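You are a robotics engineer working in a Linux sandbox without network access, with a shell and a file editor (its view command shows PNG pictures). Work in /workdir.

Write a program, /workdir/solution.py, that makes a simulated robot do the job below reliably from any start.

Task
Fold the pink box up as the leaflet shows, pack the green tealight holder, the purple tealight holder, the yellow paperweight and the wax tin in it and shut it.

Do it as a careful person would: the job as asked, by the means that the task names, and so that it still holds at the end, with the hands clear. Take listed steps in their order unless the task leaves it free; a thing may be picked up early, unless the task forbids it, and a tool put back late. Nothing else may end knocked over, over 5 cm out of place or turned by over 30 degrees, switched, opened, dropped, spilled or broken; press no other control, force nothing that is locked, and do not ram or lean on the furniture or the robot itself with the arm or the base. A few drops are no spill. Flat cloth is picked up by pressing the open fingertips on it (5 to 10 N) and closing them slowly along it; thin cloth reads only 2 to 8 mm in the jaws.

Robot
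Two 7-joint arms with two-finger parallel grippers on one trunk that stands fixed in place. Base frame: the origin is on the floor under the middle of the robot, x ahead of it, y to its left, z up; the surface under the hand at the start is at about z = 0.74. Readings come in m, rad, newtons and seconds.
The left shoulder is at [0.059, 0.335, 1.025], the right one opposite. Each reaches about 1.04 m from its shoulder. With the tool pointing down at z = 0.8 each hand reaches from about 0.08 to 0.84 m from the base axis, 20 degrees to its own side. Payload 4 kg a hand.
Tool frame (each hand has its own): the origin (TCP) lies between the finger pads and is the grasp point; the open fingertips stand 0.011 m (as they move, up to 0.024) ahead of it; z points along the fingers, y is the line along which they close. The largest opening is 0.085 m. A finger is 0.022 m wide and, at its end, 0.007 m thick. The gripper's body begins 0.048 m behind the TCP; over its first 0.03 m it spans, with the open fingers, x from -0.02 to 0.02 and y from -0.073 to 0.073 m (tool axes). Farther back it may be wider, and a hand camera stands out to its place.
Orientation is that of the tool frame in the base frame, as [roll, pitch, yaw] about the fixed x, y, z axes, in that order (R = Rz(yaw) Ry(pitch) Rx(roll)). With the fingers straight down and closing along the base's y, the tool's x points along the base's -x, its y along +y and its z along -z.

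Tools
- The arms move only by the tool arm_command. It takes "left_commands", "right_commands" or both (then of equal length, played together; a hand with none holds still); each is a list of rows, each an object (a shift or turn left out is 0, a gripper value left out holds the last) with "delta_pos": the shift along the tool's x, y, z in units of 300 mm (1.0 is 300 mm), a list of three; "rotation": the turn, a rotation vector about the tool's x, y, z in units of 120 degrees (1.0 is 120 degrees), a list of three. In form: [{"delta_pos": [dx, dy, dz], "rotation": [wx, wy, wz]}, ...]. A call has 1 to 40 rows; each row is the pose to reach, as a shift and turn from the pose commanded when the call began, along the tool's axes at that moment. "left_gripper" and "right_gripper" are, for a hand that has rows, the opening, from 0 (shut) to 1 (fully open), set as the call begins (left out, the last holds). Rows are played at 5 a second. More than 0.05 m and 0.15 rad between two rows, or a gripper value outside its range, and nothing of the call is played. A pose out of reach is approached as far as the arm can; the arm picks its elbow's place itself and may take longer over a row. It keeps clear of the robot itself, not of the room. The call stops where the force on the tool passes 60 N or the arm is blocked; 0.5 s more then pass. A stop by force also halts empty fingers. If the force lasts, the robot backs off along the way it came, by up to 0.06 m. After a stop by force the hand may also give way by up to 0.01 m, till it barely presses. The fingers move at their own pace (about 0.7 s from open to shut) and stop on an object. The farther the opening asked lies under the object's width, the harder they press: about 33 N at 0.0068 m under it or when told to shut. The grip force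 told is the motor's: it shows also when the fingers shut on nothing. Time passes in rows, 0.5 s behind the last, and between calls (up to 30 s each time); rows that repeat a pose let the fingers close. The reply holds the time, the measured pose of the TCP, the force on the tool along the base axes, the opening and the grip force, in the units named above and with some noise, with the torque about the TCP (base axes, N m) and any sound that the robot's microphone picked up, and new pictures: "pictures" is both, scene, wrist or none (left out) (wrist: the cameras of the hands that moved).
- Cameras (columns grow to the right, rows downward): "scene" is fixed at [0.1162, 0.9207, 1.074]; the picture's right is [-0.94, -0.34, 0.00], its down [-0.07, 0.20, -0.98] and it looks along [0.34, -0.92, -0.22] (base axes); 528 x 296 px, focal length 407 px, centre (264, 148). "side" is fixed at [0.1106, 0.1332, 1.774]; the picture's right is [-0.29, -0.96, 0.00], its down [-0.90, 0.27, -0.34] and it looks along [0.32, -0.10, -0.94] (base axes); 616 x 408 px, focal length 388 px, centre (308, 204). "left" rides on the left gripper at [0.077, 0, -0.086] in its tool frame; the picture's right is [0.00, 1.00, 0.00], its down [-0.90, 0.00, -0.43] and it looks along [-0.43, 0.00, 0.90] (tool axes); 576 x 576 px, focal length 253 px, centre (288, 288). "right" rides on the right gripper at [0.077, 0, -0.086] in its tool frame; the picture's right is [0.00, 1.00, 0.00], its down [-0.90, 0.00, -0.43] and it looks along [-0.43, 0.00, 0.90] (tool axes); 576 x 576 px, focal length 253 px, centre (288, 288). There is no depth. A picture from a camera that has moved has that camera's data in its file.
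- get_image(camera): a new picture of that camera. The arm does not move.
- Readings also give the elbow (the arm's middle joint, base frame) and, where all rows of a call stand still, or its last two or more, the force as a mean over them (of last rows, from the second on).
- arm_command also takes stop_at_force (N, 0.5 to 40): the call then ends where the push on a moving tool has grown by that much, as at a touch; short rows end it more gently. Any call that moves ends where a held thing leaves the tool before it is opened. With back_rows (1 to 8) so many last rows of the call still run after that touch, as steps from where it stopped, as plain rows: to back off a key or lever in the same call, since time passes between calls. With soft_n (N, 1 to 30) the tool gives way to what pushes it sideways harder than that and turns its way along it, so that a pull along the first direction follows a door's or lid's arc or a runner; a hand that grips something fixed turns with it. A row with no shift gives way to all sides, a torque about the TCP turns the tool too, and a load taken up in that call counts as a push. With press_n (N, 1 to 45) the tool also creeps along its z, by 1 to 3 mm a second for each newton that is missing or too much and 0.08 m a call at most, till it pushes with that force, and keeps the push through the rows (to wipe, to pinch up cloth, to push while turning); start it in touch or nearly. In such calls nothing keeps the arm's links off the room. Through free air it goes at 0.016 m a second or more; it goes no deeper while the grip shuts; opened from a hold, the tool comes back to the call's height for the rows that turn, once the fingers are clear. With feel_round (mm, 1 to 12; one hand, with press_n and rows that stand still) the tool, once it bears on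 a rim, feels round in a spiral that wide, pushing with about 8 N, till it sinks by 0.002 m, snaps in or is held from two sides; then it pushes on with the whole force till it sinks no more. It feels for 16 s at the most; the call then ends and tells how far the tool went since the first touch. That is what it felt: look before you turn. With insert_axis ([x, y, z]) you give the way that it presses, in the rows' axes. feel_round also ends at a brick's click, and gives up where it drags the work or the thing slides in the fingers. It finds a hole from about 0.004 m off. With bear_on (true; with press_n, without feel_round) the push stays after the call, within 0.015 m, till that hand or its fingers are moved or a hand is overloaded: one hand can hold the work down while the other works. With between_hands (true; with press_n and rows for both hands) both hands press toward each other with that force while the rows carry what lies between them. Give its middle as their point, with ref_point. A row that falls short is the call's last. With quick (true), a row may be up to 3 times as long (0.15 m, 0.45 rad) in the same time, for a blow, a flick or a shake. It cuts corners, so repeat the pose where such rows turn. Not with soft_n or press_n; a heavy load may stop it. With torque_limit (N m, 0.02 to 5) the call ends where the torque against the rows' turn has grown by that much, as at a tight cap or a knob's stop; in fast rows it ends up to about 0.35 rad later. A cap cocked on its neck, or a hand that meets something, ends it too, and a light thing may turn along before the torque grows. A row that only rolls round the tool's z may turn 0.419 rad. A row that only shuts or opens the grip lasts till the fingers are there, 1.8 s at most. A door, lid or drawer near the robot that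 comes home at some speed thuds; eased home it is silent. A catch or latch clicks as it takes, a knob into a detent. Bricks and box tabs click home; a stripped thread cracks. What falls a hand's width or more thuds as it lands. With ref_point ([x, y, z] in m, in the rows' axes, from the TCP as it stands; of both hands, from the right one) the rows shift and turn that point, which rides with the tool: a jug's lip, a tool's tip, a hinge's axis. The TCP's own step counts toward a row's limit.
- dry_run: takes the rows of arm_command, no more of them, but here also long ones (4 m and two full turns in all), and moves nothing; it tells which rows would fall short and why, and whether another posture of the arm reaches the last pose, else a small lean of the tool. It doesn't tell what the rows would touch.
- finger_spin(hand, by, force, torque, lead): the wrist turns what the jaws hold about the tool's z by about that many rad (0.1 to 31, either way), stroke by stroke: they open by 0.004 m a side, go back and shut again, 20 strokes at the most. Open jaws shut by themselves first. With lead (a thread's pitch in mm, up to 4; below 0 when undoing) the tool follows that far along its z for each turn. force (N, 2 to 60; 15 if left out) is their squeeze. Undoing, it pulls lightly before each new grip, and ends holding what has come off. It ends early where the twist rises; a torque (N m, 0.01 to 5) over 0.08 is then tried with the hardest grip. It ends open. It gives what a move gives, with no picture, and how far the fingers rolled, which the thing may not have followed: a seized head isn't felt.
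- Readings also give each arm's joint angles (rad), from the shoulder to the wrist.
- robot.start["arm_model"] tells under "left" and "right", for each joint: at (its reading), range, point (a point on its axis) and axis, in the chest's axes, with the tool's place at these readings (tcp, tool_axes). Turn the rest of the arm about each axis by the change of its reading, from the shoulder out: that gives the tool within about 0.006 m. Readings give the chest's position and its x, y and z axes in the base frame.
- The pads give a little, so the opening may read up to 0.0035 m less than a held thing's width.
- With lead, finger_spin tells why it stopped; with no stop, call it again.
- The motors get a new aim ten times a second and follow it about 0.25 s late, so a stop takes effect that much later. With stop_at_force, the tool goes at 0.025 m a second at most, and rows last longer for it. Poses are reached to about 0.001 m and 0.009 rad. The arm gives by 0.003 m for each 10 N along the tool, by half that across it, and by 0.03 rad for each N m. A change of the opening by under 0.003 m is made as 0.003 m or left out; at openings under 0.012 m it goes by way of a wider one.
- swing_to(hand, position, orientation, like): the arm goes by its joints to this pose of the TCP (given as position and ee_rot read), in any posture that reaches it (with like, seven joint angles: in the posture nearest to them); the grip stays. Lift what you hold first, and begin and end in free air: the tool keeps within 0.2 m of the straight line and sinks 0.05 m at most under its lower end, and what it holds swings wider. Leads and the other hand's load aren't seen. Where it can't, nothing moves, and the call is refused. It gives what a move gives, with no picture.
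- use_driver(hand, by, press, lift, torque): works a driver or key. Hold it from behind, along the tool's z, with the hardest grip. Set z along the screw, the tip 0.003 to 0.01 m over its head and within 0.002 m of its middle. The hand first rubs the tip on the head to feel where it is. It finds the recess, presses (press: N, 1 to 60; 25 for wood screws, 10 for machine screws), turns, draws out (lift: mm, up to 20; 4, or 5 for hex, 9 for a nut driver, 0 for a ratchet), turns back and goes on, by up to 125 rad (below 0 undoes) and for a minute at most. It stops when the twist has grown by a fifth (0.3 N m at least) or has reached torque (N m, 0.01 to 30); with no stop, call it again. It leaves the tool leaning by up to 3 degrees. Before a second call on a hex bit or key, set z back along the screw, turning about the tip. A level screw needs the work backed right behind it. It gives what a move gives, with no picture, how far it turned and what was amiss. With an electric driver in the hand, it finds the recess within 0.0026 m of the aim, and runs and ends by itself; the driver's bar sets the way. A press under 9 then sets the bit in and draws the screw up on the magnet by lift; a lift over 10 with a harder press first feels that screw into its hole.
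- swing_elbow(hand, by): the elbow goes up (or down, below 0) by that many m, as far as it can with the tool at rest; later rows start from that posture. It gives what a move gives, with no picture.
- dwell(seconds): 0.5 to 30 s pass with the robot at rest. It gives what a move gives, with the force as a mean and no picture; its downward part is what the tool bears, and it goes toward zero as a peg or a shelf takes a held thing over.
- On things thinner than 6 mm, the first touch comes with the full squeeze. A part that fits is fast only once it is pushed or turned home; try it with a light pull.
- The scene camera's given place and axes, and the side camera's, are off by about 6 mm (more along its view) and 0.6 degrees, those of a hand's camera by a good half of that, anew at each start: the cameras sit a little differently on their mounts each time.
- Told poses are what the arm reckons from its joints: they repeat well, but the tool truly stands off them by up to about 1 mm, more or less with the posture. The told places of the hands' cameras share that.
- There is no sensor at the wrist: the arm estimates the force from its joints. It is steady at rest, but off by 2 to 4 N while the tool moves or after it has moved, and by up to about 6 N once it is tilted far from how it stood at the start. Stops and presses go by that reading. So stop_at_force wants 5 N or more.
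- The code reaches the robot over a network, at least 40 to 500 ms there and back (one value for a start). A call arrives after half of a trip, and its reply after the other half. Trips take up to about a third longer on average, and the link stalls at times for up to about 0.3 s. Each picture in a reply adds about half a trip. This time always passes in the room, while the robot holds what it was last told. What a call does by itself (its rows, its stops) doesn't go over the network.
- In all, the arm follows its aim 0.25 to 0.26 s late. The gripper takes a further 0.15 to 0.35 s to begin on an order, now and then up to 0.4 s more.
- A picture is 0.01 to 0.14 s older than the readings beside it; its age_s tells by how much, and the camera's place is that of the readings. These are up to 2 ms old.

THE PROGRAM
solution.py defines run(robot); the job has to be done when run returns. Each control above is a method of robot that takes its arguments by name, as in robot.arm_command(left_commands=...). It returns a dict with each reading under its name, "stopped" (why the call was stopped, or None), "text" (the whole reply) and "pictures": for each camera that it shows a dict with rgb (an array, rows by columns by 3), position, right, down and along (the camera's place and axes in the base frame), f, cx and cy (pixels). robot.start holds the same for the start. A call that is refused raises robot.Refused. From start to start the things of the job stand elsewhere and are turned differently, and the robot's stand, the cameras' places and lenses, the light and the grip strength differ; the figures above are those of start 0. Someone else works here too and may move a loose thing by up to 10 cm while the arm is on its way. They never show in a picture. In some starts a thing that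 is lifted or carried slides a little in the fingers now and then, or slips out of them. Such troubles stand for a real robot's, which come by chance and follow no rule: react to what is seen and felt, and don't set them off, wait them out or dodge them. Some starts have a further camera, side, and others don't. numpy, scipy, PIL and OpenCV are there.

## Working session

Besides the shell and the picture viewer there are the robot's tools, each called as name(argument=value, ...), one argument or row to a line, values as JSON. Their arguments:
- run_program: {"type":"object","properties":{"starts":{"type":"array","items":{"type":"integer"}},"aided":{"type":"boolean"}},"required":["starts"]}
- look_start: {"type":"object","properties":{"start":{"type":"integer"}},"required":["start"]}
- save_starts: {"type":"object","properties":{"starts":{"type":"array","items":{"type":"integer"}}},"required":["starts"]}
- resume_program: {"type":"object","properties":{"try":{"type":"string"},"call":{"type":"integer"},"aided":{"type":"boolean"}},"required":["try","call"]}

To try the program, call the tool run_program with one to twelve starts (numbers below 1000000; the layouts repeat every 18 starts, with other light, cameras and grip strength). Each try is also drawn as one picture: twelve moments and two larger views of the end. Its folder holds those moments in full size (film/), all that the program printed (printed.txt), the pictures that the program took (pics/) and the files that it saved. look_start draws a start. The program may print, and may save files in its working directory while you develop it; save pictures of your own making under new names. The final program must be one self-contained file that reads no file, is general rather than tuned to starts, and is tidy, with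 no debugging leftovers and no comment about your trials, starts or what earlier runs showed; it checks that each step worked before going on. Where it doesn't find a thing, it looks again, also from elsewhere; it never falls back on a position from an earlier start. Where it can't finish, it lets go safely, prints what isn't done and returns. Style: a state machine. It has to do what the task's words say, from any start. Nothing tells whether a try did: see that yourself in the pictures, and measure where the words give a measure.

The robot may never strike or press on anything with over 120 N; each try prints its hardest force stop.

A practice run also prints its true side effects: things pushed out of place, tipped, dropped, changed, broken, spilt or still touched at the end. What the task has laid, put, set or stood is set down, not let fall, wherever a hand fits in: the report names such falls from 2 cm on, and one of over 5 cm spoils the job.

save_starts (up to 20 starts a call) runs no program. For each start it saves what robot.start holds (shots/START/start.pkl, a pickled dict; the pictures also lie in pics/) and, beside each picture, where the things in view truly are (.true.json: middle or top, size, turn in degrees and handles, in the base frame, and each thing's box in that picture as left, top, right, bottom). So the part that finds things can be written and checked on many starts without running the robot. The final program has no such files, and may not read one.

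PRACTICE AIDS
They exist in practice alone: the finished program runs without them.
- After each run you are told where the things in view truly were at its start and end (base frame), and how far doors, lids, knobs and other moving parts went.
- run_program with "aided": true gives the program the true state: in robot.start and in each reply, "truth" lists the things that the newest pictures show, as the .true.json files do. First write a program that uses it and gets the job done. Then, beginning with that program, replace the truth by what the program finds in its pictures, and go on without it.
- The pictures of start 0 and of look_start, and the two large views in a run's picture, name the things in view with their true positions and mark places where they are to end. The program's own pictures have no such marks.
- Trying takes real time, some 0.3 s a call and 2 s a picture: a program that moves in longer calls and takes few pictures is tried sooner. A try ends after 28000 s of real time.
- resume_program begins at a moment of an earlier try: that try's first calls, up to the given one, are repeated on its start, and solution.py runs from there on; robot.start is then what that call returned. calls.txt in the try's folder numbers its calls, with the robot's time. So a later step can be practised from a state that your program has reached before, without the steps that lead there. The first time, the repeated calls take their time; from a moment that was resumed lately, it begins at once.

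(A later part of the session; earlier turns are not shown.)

```bash
cd /workdir && cat dev/p3.py
```

```text
# ---------------------------------------------------------------- the job

class Section:
    """Poses of a shut finger in the upright plane across a crease that lies on the table."""

    def __init__(self, box, hinge, outward, length, camera_inward, tilt=0.):
        self.frame = box @ pose([*hinge, 0], turn(UP, outward))
        self.length, self.camera = length, 1 if camera_inward else -1
        self.tilt = turn([1, 0, 0], tilt)

    def finger(self, out, up, lean=0.):
        """The lower edge of the finger's inner side stands this far out from the crease and this high."""
        c, s = cos_sin(lean)
        along, face = self.tilt @ [-s, 0, -c], self.tilt @ [-c, 0, s]
        edge = np.array([out, 0, up + HALF_TIP * abs(self.tilt[2, 1])])
        return self.frame @ fingertip(edge - HALF_FINGER * face, along, self.camera * face)

    def place_of(self, tool):
        """How far out and how high an upright finger stands."""
        tips = [moved(np.linalg.inv(self.frame) @ t, [0, 0, tip_ahead(0)]) for t in (tool, self.finger(0, 0))]
        return (tips[0] - tips[1])[[0, 2]]

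    def behind(self, angle):
        """The finger lies against the outer face of the panel at this angle."""
        lean = np.interp(angle, [30, 90, 130, 160], [0, 15, 15, 10])
        steep = angle >= 90 - lean
        radius = self.length - np.interp(angle, [120, 160], [10, 3]) * steep
        c, s = cos_sin(angle)
        place = np.array([radius * c + HALF_CARD * s, HALF_CARD + radius * s - HALF_CARD * c])
        overlap = 0 if steep else np.interp(angle, [40, 70], [16, 10])
        return self.finger(*(place - overlap * np.array(cos_sin(lean))[::-1]), lean)

    def extent(self, peak):
        return [self.finger(self.length + 8, 0), self.finger(self.length + 8, 80), self.behind(peak)]


def ear_point(angle, out, high):
    """Distance from the box's middle and height of a point on a folded ear, with the side at this angle."""
    c, s = cos_sin(angle)
    return SIDE_HINGE + high * c - out * s, HALF_CARD + high * s + out * c


def lid_point(wall, lid, along, inside=0.):
    """y and z of a point on the lid, with the back wall and the lid at these angles."""
    (c, s), (c2, s2) = cos_sin(wall), cos_sin(wall + lid)
    return np.array([END_HINGE + WALL * c + along * c2 - inside * s2, HALF_CARD + WALL * s + along * s2 + inside * c2])


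def flap_point(slope, flap, along):
    """y and z of a point on the outside of the flap, with the back wall up and the lid this far open."""
    c, s = cos_sin(180 - slope + flap)
    return lid_point(90, 90 - slope, LID) + along * np.array([c, s]) + HALF_CARD * np.array([s, -c])


class Job:
    def __init__(self, robot):
        self.arms = Arms(robot)
        self.eyes = Eyes(self.arms)
        self.pressing = {}
        self.packed = {}

    # ------------------------------------------------------------ places

    def at(self, point, along=-UP, camera=-90, gap=0.):
        """A tool pose from the fingertips' place, their direction and the camera's side in the box frame."""
        return self.eyes.box @ fingertip(np.array(point, float), along, heading(camera), gap)

    def resting(self, point, along=-UP, camera=-90):
        """The pose of a shut finger whose lowest corner touches at this point."""
        tool = self.at(point, along, camera)
        return shifted(tool, tool[:3, :2] @ (np.clip(tool[2, :2] * 20, -1, 1) * (HALF_FINGER, HALF_TIP)))

    def height(self, z):
        return self.eyes.box[2, 3] + z

    def side(self, hand):
        """+1 for the hand on the box's right, -1 for the one on its left."""
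        return 1 if (self.eyes.box[1, 0] > 0) == (hand == 'left') else -1

    def outward(self, hand):
        return 90 - 90 * self.side(hand)

    def panel(self, hand, name):
        return ('right ' if self.side(hand) > 0 else 'left ') + name

    # ------------------------------------------------------------ small moves

    def approach(self, hand, goal, gap=0., height=90):
        """Goes over the pose that goal() gives, looks at the box from there and corrects the place."""
        for _ in range(3):
            tool = goal()
            hover = raised(tool, max(self.height(height) + tip_ahead(gap) - tool[2, 3], 0))
            self.arms.travel(hand, hover, self.height(height), gap)
            self.eyes.track(hand)
            if np.linalg.norm(goal()[:3, 3] - tool[:3, 3]) < 12:
                self.arms.move({hand: shifted(hover, goal()[:3, 3] - tool[:3, 3])})
                return
        raise Trouble('the box does not stay where it is')

    def bear(self, hand, tool, force, brace=None):
        """Presses down at this pose, and a little toward a side if braced. Checks that something is there."""
        self.arms.move({hand: raised(tool, 6)})
        self.pressing[hand] = tool
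        aside = 0 * UP if brace is None else 8 * self.eyes.box[:3, :3] @ heading(brace)
        path = [self.arms.pushing(hand, tool, push) for push in (0 * UP, -.7 * force * UP, aside - force * UP)]
        self.arms.move({hand: path}, step=5, rest=1)
        sunk = tool[2, 3] - self.arms.pose(hand)[2, 3]
        if not -4 < sunk < 3 + force / 15:
            raise Trouble('the %s hand finds no hold at the expected height' % hand)

    def hold(self, hand, point, along, camera, force=40, brace=None):
        self.approach(hand, lambda: self.resting(point, along, camera))
        self.bear(hand, self.resting(point, along, camera), force, brace)

    def let_go(self, *hands):
        """Eases off without dragging the box."""
        paths = {hand: [self.arms.pose(hand), raised(self.arms.pose(hand), 6)]
                 for hand in hands if self.pressing.pop(hand, None) is not None}
        if paths:
            self.arms.move(paths, step=8)

    def retreat(self, *hands, height=110):
        """Takes the hands up and out to their own sides."""
        arms = self.arms
        self.let_go(*hands)
        arms.lift(*hands, to=self.height(height))
        x, y = self.eyes.box[:2, 3]
        places = {hand: [np.clip(x, 420, 480), y + (250 if hand == 'left' else -250), self.height(height + 40)]
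                  for hand in hands}
        for hand in filter(arms.twisted, hands):
            arms.lift(hand, to=self.height(height + 25))
            arms.unwind(hand, arms.at_ease(hand, places[hand], 90))
        arms.move({hand: arms.straight(hand, arms.at_ease(hand, places[hand])) for hand in hands})

    def stands(self, hand, name, low, high):
        """Looks at a crease and checks its angle."""
        angle = self.eyes.measure(hand, name, (low + high) / 2)
        if not low <= angle <= high:
            raise Trouble('the %s stands at %.0f degrees' % (name, angle))

    def crimp(self, hand, section, top):
        """Lifts a flat panel: the finger pushes hard on its edge and takes that along the arc."""
        arms, length = self.arms, section.length

        def arc(angle, force):
            c, s = cos_sin(angle)
            push = np.interp(angle, [54, 75], [force, force / 2]) * section.frame[:3, :3] @ [-c, 0, -s]
            return arms.pushing(hand, section.finger(length * c, length * s - 1.5), push)

        for force in (17, 21, 25):
            arms.move({hand: [section.finger(length + 7, 60), section.finger(length + 7, 5)]})
            arms.move({hand: section.finger(length + 7, -4)}, step=4, rest=1)
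            floor = section.place_of(arms.pose(hand))[1]
            arms.move({hand: [section.finger(out, floor - 1) for out in (length + 7, length - 5)]}, step=4, rest=1)
            edge = section.place_of(arms.pose(hand))[0] - length
            if abs(floor) > 3.2 or abs(edge) > 4.5:
                raise Trouble('the finger does not find the edge of the card')
            section.frame = shifted(section.frame, section.frame[:3, :3] @ [edge, 0, floor])
            arms.move({hand: arc(0, force)}, step=4)
            arms.move({hand: [arc(angle, force) for angle in [*np.arange(1.5, 24, 1.5), *np.arange(24, 40, 2.5)]]})
            if np.linalg.norm(arms.push(hand)) > 4:
                arms.move({hand: [arc(angle, force) for angle in np.arange(42, top + 1, 3)]
                           + [arc(top - 12, force * .6), arc(top * .6, 0)]})
                arms.move({hand: section.finger(*(length + 6) * np.array(cos_sin(top * .5)))})
                return
        raise Trouble('the finger slips off the edge of the card')

    def fold_panel(self, hand, section, name, peak):
        """Lifts a flat panel, goes under it and bends it far over, so that it springs back to where it should."""
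        length = section.length
        if self.eyes.creases[name] < 12:
            self.crimp(hand, section, 66)
        path = [section.finger(length + 6, 25), section.finger(length + 4, 4)]
        self.arms.move({hand: path + [section.behind(angle) for angle in np.arange(30, peak + 1, 5)]}, rest=1)
        self.eyes.creases[name] = rest = .57 * peak - 9
        path = [section.behind(angle) for angle in np.arange(peak - 10, rest - 3, -10)]
        self.arms.move({hand: path + [section.finger(length, 55), section.finger(length + 7, 90)]})

    # ------------------------------------------------------------ states

    def survey(self):
        self.eyes.survey()
        self.retreat(*HANDS)

    def fold_side(self, hand):
        side, name = self.side(hand), self.panel(hand, 'side')
        spot, along = (-side * 46, -35, CARD), slant(-side * 15)

        def section(inward):
            return Section(self.eyes.box, (side * SIDE_HINGE, 30), self.outward(hand), WALL, inward)

        def plan(inward, camera):
            return {hand: section(inward).extent(140), other(hand): [self.resting(spot, along, camera)]}

        inward, camera = self.arms.choose(plan, (True, False), (-90, self.outward(other(hand)), 90))
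        self.hold(other(hand), spot, along, camera, brace=self.outward(hand))
        self.approach(hand, lambda: section(inward).finger(WALL + 7, 0))
        self.fold_panel(hand, section(inward), name, 140)
        self.stands(hand, name, 55, 85)
        self.retreat(*HANDS)

    def ear_path(self, hand, end, camera):
        """Poses of the open hand whose outer finger sweeps an ear in, and where it then pinches ear and side."""
        side = self.side(hand)
        hinge, inward, outward = np.array([[side * SIDE_HINGE, end * EAR_HINGE], [-side, 0], [0, end]])
        corners = np.array([(0, 11), (0, -11), (7.5, 11), (7.5, -11), (13.5, 7.5), (13.5, -7.5)]) @ [inward, outward]
        path = []
        for angle in (-25, *range(-10, 131, 10)):
            c, s = cos_sin(angle)
            along, behind = c * outward + s * inward, s * outward - c * inward
            touching = np.average(corners, axis=0, weights=np.exp(-corners @ behind / 2))
            finger = hinge + (42 - touching @ along) * along + (HALF_CARD - min(corners @ behind)) * behind
            path.append(finger - inward * (np.interp(angle, [0, 130], [10, 3]) + 25))
        path.append(hinge + 6.5 * inward - 27 * outward)
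        return [self.at((*place, 27), -UP, camera, 50) for place in path]

    def fold_ears(self, hand):
        arms, side = self.arms, self.side(hand)
        spot, along = (-side * 46, -10, CARD), slant(-side * 15)

        def plan(camera, holder_camera):
            return {hand: [tool for end in (-1, 1) for tool in self.ear_path(hand, end, camera)[::3]],
                    other(hand): [self.resting(spot, along, holder_camera)]}

        camera, holder_camera = arms.choose(plan, (-90, 90), (-90, self.outward(other(hand)), 90))
        self.hold(other(hand), spot, along, holder_camera, 30)
        for end, name in ((-1, self.panel(hand, 'front ear')), (1, self.panel(hand, 'back ear'))):
            if self.eyes.creases[name] > 75:
                continue
            self.approach(hand, lambda: self.ear_path(hand, end, camera)[0], gap=50)
            path = self.ear_path(hand, end, camera)
            arms.move({hand: path}, rest=1)
            arms.grip(hand, 16)
            arms.grip(hand, 50)
            arms.move({hand: path[-2:8:-1] + [raised(path[9], 70)]})
            self.stands(hand, name, 75, 105)
        self.retreat(*HANDS)

    def front_section(self, hand, tilt):
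        side = self.side(hand)
        return Section(self.eyes.box, (side * 1.5 * tilt, -124), -90, 50, False, -side * tilt)

    def hook_path(self, hand):
        """The shut finger goes under the inner wall, lifts the front wall with it and rolls it over."""
        places = [(-192, 3), (-177, 3), (-171, 22), (-156, 45), (-126, 66), (-96, 74), (-73, 72), (-59, 66),
                  (-45, 58), (-31, 53), (-27, 47), (-29, 38), (-33, 30)]
        return [self.at((self.side(hand) * 32, y, z), slant(self.side(hand) * 12)) for y, z in places]

    def stand_path(self, hand):
        """The open hand draws its own side upright by the back ear and ends on top of both back ears."""
        places = [ear_point(angle, 41.9, 44.6) for angle in range(70, 91, 5)]
        return [self.at((self.side(hand) * (x - 44.7), 69.5, z), slant(0, 6), 90, WIDEST) for x, z in places]

    def pincher(self, hand, y, gap, rock=0.):
        along = turn([1, 0, 0], rock) @ slant(self.side(hand) * 12)
        return self.at((self.side(hand) * 55, y, 10), along, self.outward(hand), gap)

    def lock_front(self):
        arms, spot, along = self.arms, (0, 31, CARD), slant(0, 8)

        def plan(hand, tilt):
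            return {hand: self.front_section(hand, tilt).extent(75) + self.hook_path(hand)[:4],
                    other(hand): [self.resting(spot, along, 90)]}

        hand, tilt = arms.choose(plan, HANDS, (0, 10, 20))
        helper, side = other(hand), self.side(hand)
        self.hold(helper, spot, along, 90, brace=-90)
        self.approach(hand, lambda: self.front_section(hand, tilt).finger(57, 0))
        if self.eyes.creases['inner wall'] < 12:
            self.crimp(hand, self.front_section(hand, tilt), 75)
            arms.lift(hand, to=self.height(90))
            self.stands(hand, 'inner wall', 15, 45)

        places = [ear_point(angle, 39.6, 47.4) for angle in range(70, 91, 5)]
        path = [self.at((side * x, -69.5, z)) for x, z in places]
        arms.move({hand: [raised(path[0], 25), raised(path[0], 4)]})
        arms.move({hand: path + [raised(path[-1], -5)]}, step=8)
        self.let_go(helper)
        path = self.stand_path(helper)
        arms.lift(helper, to=self.height(100))
        arms.move({helper: [raised(path[0], 25), raised(path[0], 4)]}, gap=WIDEST)
        arms.move({helper: path + [raised(path[-1], -11)]}, step=8)
        self.pressing[helper] = path[-1]
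        self.eyes.creases.update({'left side': 91, 'right side': 91})
        arms.lift(hand, to=self.height(85))
        self.approach(hand, lambda: self.hook_path(hand)[0])
        path = self.hook_path(hand)
        arms.move({hand: raised(path[0], 5)})
        arms.move({hand: path}, step=8)
        self.eyes.creases.update({'front wall': 90, 'wall top': 90, 'inner wall': 40})
        self.seat_tabs(helper)
        self.retreat(*HANDS)

    def seat_tabs(self, hand):
        """Pinches the double wall and rocks it till the tabs have slid over the floor into their slots."""
        arms, side = self.arms, self.side(hand)
        self.let_go(hand)
        arms.lift(hand, to=self.height(105))
        start, goal = self.at((side * 110, 60, 110), -UP, 90, 62), raised(self.pincher(hand, -52, 62), 80)
        arms.move({hand: start}, gap=62)
        arms.move({hand: arms.straight(hand, self.at((side * 130, 30, 110), -UP, self.outward(hand), 62))})
        arms.move({hand: goal})
        arms.move({hand: self.pincher(hand, -52, 62)}, step=20)
        for y, gap in ((-54, 44), (-59, 30), (-64, 18)):
            arms.move({hand: self.pincher(hand, y, gap)}, gap=gap, step=4, rest=2)
        presser = other(hand)
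        top = self.resting((-side * 36, -66, WALL + CARD + 3), slant(-side * 12))
        arms.move({presser: [raised(arms.aim[presser], 40), raised(top, 15)]}, step=15)
        for _ in range(3):
            arms.move({hand: self.pincher(hand, -66, 15)}, gap=0, rest=7)
            for rock in (6, 11, -5):
                if arms.gap(hand) > 12:
                    arms.move({hand: self.pincher(hand, -66, 15, rock)}, rest=2)
            arms.move({hand: self.pincher(hand, -67, 11)})
            if arms.gap(hand) < 12:
                self.bear(presser, top, 44)
                for gap in (9, 14, 9):
                    if not arms.clicks:
                        arms.grip(hand, gap)
                self.let_go(presser)
            if arms.clicks:
                self.eyes.creases.update({'wall top': 90, 'inner wall': 90})
                arms.move({hand: self.pincher(hand, -65, 40)}, gap=40, rest=3)
                arms.lift(hand, to=self.height(90))
                return
            arms.move({hand: self.pincher(hand, -65, 25)}, gap=25, rest=3)
        arms.move({hand: self.pincher(hand, -52, 62)}, gap=62, rest=3)
        raise Trouble('the tabs do not click into their slots')

    def draw_nearer(self):
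        """Pulls the box along its own length, over ground that the blank covered, till the lid is in reach."""
        arms = self.arms
        wings = [arms.spare_reach(hand, self.at((self.side(hand) * 142, 205, 0))) for hand in HANDS]
        flap = max(arms.spare_reach(hand, self.at((self.side(hand) * 20, 313, 0))) for hand in HANDS)
        way = min(20 - 1.15 * min(*wings, flap), 100)
        if way < 15 or self.eyes.box[0, 1] < 0:
            return
        hand, camera = arms.choose(lambda h, c: {h: [self.at((0, y, 32), -UP, c) for y in (-40, -52 - way)]},
                                   HANDS, (90, -90))
        self.approach(hand, lambda: self.at((0, -40, 32), -UP, camera))
        arms.move({hand: self.at((0, -40, 32), -UP, camera)})
        arms.move({hand: [self.at((0, y, 32), -UP, camera) for y in (-52 - way, -44 - way)]}, step=8)
        self.eyes.box = shifted(self.eyes.box, -way * self.eyes.box[:3, 1])
        arms.lift(hand, to=self.height(110))
        self.eyes.track(hand)
        self.retreat(hand)

    def fold_wing(self, hand):
        side, name = self.side(hand), self.panel(hand, 'wing')
        things = moved(np.linalg.inv(self.eyes.box), self.eyes.places())
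        y = max((205, 215, 195, 225, 185), key=lambda y: min(60, *np.hypot(*(things[:, :2] - (side * 141, y)).T)))
        spot, along = (-side * 38, y - 50, CARD), slant(-side * 10, -12)

        def section(inward):
            return Section(self.eyes.box, (side * LID_HALF, y), self.outward(hand), WING, inward)

        def plan(inward, camera):
            return {hand: section(inward).extent(175), other(hand): [self.resting(spot, along, camera)]}

        inward, camera = self.arms.choose(plan, (True, False), (self.outward(other(hand)), -90, 90))
        self.hold(other(hand), spot, along, camera, brace=self.outward(hand))
        self.approach(hand, lambda: section(inward).finger(WING + 7, 0))
        self.fold_panel(hand, section(inward), name, 175)
        self.stands(hand, name, 84, 110)
        self.retreat(*HANDS)

    def fold_flap(self):
        def section(hand, tilt):
            return Section(self.eyes.box, (0, END_HINGE + WALL + LID), 90, FLAP, True, self.side(hand) * tilt)

        def stance(hand, camera):
            side = -self.side(hand)
            return (0, 138, CARD), slant(side * 15, -15), 90 + side * camera

        def plan(tilt, camera, hand):
            return {hand: section(hand, tilt).extent(115), other(hand): [self.resting(*stance(hand, camera))]}

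        tilt, camera, hand = self.arms.choose(plan, (0, 10, 20), (-90, -135, -180), HANDS)
        self.hold(other(hand), *stance(hand, camera), brace=90)
        self.approach(hand, lambda: section(hand, tilt).finger(FLAP + 7, 0))
        self.fold_panel(hand, section(hand, tilt), 'flap', 115)
        self.stands(hand, 'flap', 42, 70)
        self.retreat(*HANDS)

    def raise_back(self):
        """Takes the lid by its flap and draws it up taut, so that the back wall's own crease gives."""
        arms = self.arms

        def stance(hand, camera):
            side = -self.side(hand)
            return (side * 50, -20, CARD), slant(side * 25), 90 + side * camera

        def pinching(hand, camera, angle, lean):
            c, s = cos_sin(lean)
            y, z = lid_point(angle, 0, LID + .7) + 14 * np.array([-s, c])
            return self.at((self.side(hand) * 30, y, z), slant(0, -lean), camera, CARD)

        def plan(hand, camera, holder_camera):
            return {hand: [pinching(hand, camera, angle, 5 + angle / 3) for angle in (0, 45, 90)],
                    other(hand): [self.resting(*stance(hand, holder_camera))]}

        hand, camera, holder_camera = arms.choose(plan, HANDS, (0, 180), (-90, 90))
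        self.hold(other(hand), *stance(hand, holder_camera))

        def astride(y):
            return self.at((self.side(hand) * 30, y, 16), slant(0, -5), camera, 50)

        self.approach(hand, lambda: astride(268), gap=50)
        arms.move({hand: astride(268)})
        arms.move({hand: astride(250)}, step=10)
        arms.move({hand: pinching(hand, camera, 0, 5)}, gap=0, step=2, rest=3)
        if not 1 < arms.gap(hand) < 6:
            raise Trouble('the flap is not between the fingers')
        up = [pinching(hand, camera, angle, 5 + angle / 3) for angle in range(0, 91, 3)]
        down = [pinching(hand, camera, angle, np.interp(angle, [48, 90], [15, 35])) for angle in range(87, 47, -3)]
        arms.move({hand: up + down})
        arms.grip(hand, 34)
        arms.move({hand: shifted(down[-1], -70 * down[-1][:3, 2])})
        self.stands(hand, 'back wall', 25, 55)
        self.retreat(*HANDS)

    def pack(self, name):
        arms, eyes, thing = self.arms, self.eyes, THINGS[name]
        hand, tool = self.reach_for(name)
        arms.move({hand: tool}, step=25)
        arms.move({hand: tool}, gap=thing.width - 8, rest=5)
        if abs(arms.gap(hand) - thing.width) > 5:
            arms.grip(hand, thing.width + 20)
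            raise Trouble('the %s is not between the fingers' % name)

        def slot(z, camera):
            return self.at((*thing.slot, z), -UP, camera, thing.width)

        def carry(path):
            if arms.move({hand: path}, step=25, carrying=True) or arms.gap(hand) < thing.width - 5:
                raise Trouble('the %s slipped out of the fingers' % name)

        camera, = arms.choose(lambda c: {hand: [slot(GRIP, c), slot(75, c)]}, (-90, 90))
        x, y, _ = moved(np.linalg.inv(eyes.box), tool[:3, 3])
        carry([raised(tool, 36)])
        beside = self.at((np.sign(x) * 165, np.clip(y, -100, 0), GRIP + 36), -UP, camera, thing.width)
        if abs(x) < 140:
            beside[:2, 3] = tool[:2, 3]
        carry([pose(beside[:3, 3], tool[:3, :3])])
        carry(arms.straight(hand, beside))
        carry([raised(beside, 28), slot(GRIP + 64, camera)])
        eyes.track(hand)
        carry([slot(GRIP + 64, camera), slot(CARD + GRIP + 12, camera)])
        arms.move({hand: slot(CARD + GRIP - 3, camera)}, step=3, rest=1)
        arms.move({hand: arms.pose(hand)})
        arms.grip(hand, thing.width + 5)
        arms.lift(hand, to=self.height(100))
        self.check_packed(hand, name)
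        self.retreat(hand)

    def reach_for(self, name):
        """Brings the nearer hand over a thing, open and turned to fit. Returns the hand and the pose to grip at."""
        arms, eyes, thing = self.arms, self.eyes, THINGS[name]
        for _ in range(4):
            place, flats = eyes.things[name]
            hand = 'left' if place[1] > eyes.box[1, 3] else 'right'

            def grasp(azimuth):
                point = np.array([*eyes.things[name][0][:2], self.height(GRIP)])
                return fingertip(point, -UP, heading(azimuth), thing.width)

            def merit(azimuth):
                tool = grasp(azimuth)
                room = min(clearance(tool, eyes.card_points()), eyes.finger_room(name, azimuth + 90))
                return min(arms.margin({hand: [tool]}), room) - abs(wrap(azimuth - bearing(arms.aim[hand][:, 0]))) / 60

            azimuth = max(np.arange(0, 360, 15) if flats is None else flats + 90 + np.arange(0, 360, 60), key=merit)
            tool = grasp(azimuth)
            arms.travel(hand, raised(tool, 60), self.height(75), thing.width + 20)
            eyes.find(hand, name)
            found, flats = eyes.things[name]
            askew = 0 if flats is None else (flats + 120 - azimuth) % 60 - 30
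            if np.linalg.norm(found[:2] - place[:2]) < 6 and abs(askew) < 8:
                arms.move({hand: raised(grasp(azimuth + askew), 30)})
                return hand, grasp(azimuth + askew)
        raise Trouble('the %s does not stay where it is' % name)

    def check_packed(self, hand, name):
        self.eyes.find(hand, name)
        x, y, _ = moved(np.linalg.inv(self.eyes.box), self.eyes.things[name][0])
        if abs(x) > 52 or not -33 < y < 38:
            raise Trouble('the %s does not lie in the box' % name)

    def lid_hand(self, hand, camera, place, tilt=0.):
        """The open hand along the lid, with its rear fingertip at this y and z and the front one lower by the tilt."""
        middle = place - STRADDLE / 2 * np.array(cos_sin(tilt))
        return self.at((self.side(hand) * 12, *middle), slant(0, -tilt), camera, STRADDLE)

    def fence(self, hand, x=0, y=83.5, z=40):
        """The open fingers side by side behind the back wall."""
        return self.at((self.side(hand) * x, y, z), slant(0, 14), 90, 70)

    def shut_lid(self):
        """One hand draws the lid over, holds it with the rear finger and tucks the flap in with the front one."""
        arms, eyes = self.arms, self.eyes

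        def stance(hand, camera):
            side = -self.side(hand)
            return (side * 80, -68, WALL + CARD), slant(side * 14), 90 + side * camera

        def on_lid(lid, inset):
            return lid_point(90, lid, LID - inset, -HALF_CARD)

        def plan(hand, holder_camera, camera):
            return {hand: [self.lid_hand(hand, camera, on_lid(lid, 16)) for lid in (-50, 0, 32)],
                    other(hand): [self.resting(*stance(hand, holder_camera))]}

        def later(hand, holder_camera, camera):
            return {hand: [self.lid_hand(hand, camera, on_lid(75, 60))], other(hand): [self.fence(other(hand))]}

        hand, holder_camera, camera = max(product(HANDS, (-90, -120, -60, -150, -180), (0, 180)),
                                          key=lambda c: min(arms.margin(plan(*c)), arms.margin(later(*c))))
        helper = other(hand)

        def follow(places, tilt=0., **options):
            arms.move({hand: [self.lid_hand(hand, camera, place, tilt) for place in places]}, **options)

        def behind(angle, off=0.):
            return lid_point(angle, 0, LID, -HALF_CARD) + (off, -14)

        def tucking(slope):
            y = lid_point(90, 90 - slope, LID)[0] + STRADDLE
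            return np.array([y, WALL + CARD + (END_HINGE - y) * np.tan(np.radians(slope))])

        self.hold(helper, *stance(hand, holder_camera), 22)
        start = eyes.creases['back wall'] + eyes.creases['lid'] * .73
        self.approach(hand, lambda: self.lid_hand(hand, camera, behind(start, 14)), STRADDLE, behind(start)[1] + 80)
        follow([behind(start, 14)])
        follow([behind(angle) for angle in np.arange(start - 2, 90, 2.5)] + [on_lid(lid, 16) for lid in (8, 16, 24, 32)],
               step=12)
        self.go_behind(helper)
        follow([on_lid(lid, 16) for lid in np.linspace(37, 66.5, 7)])
        follow([on_lid(66.5, 44)], step=7)
        follow([tucking(23.5)], 4, step=4, rest=1)
        follow([tucking(slope) for slope in range(22, 7, -2)], 4, rest=1)
        follow([(STRADDLE - 69, WALL + CARD - 4)], -5, step=3, rest=2)
        eyes.creases.update({'back wall': 90, 'lid': 90, 'flap': 90})
        arms.move({hand: raised(arms.aim[hand], 20)}, step=5)
        arms.move({hand: raised(arms.aim[hand], 50), helper: self.fence(helper, y=105)})
        self.retreat(*HANDS)

    def go_behind(self, hand):
        """Takes the holding hand round the box and stands its open fingers behind the back wall."""
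        arms = self.arms
        self.let_go(hand)
        arms.move({hand: raised(arms.aim[hand], 15)})
        arms.move({hand: arms.straight(hand, arms.at_ease(hand, self.fence(hand, 200, -20, 90)[:3, 3]))}, gap=70)
        arms.move({hand: arms.straight(hand, self.fence(hand, 210, 50, 90))
                   + [self.fence(hand, 170, 140, 85), self.fence(hand, 0, 140, 70), self.fence(hand, y=105)]})
        arms.arrive(hand, self.fence(hand, y=105))
        arms.move({hand: self.fence(hand)}, step=8)

    def inspect(self):
        self.eyes.inspect()


STATES = [
    ('find the box and the things', Job.survey),
    ('fold up one side', lambda job: job.fold_side('left')),
    ('fold up the other side', lambda job: job.fold_side('right')),
    ('fold in two ears', lambda job: job.fold_ears('right')),
    ('fold in the other two ears', lambda job: job.fold_ears('left')),
    ('roll the front wall over the ears', Job.lock_front),
    ('bring the lid within reach', Job.draw_nearer),
    ('fold one wing', lambda job: job.fold_wing('left')),
    ('fold the other wing', lambda job: job.fold_wing('right')),
    ('fold the flap', Job.fold_flap),
    ('raise the back wall', Job.raise_back),
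    *[('pack the ' + name, lambda job, name=name: job.pack(name)) for name in THINGS],
    ('shut the lid', Job.shut_lid),
    ('see that the box is shut', Job.inspect),
]
```

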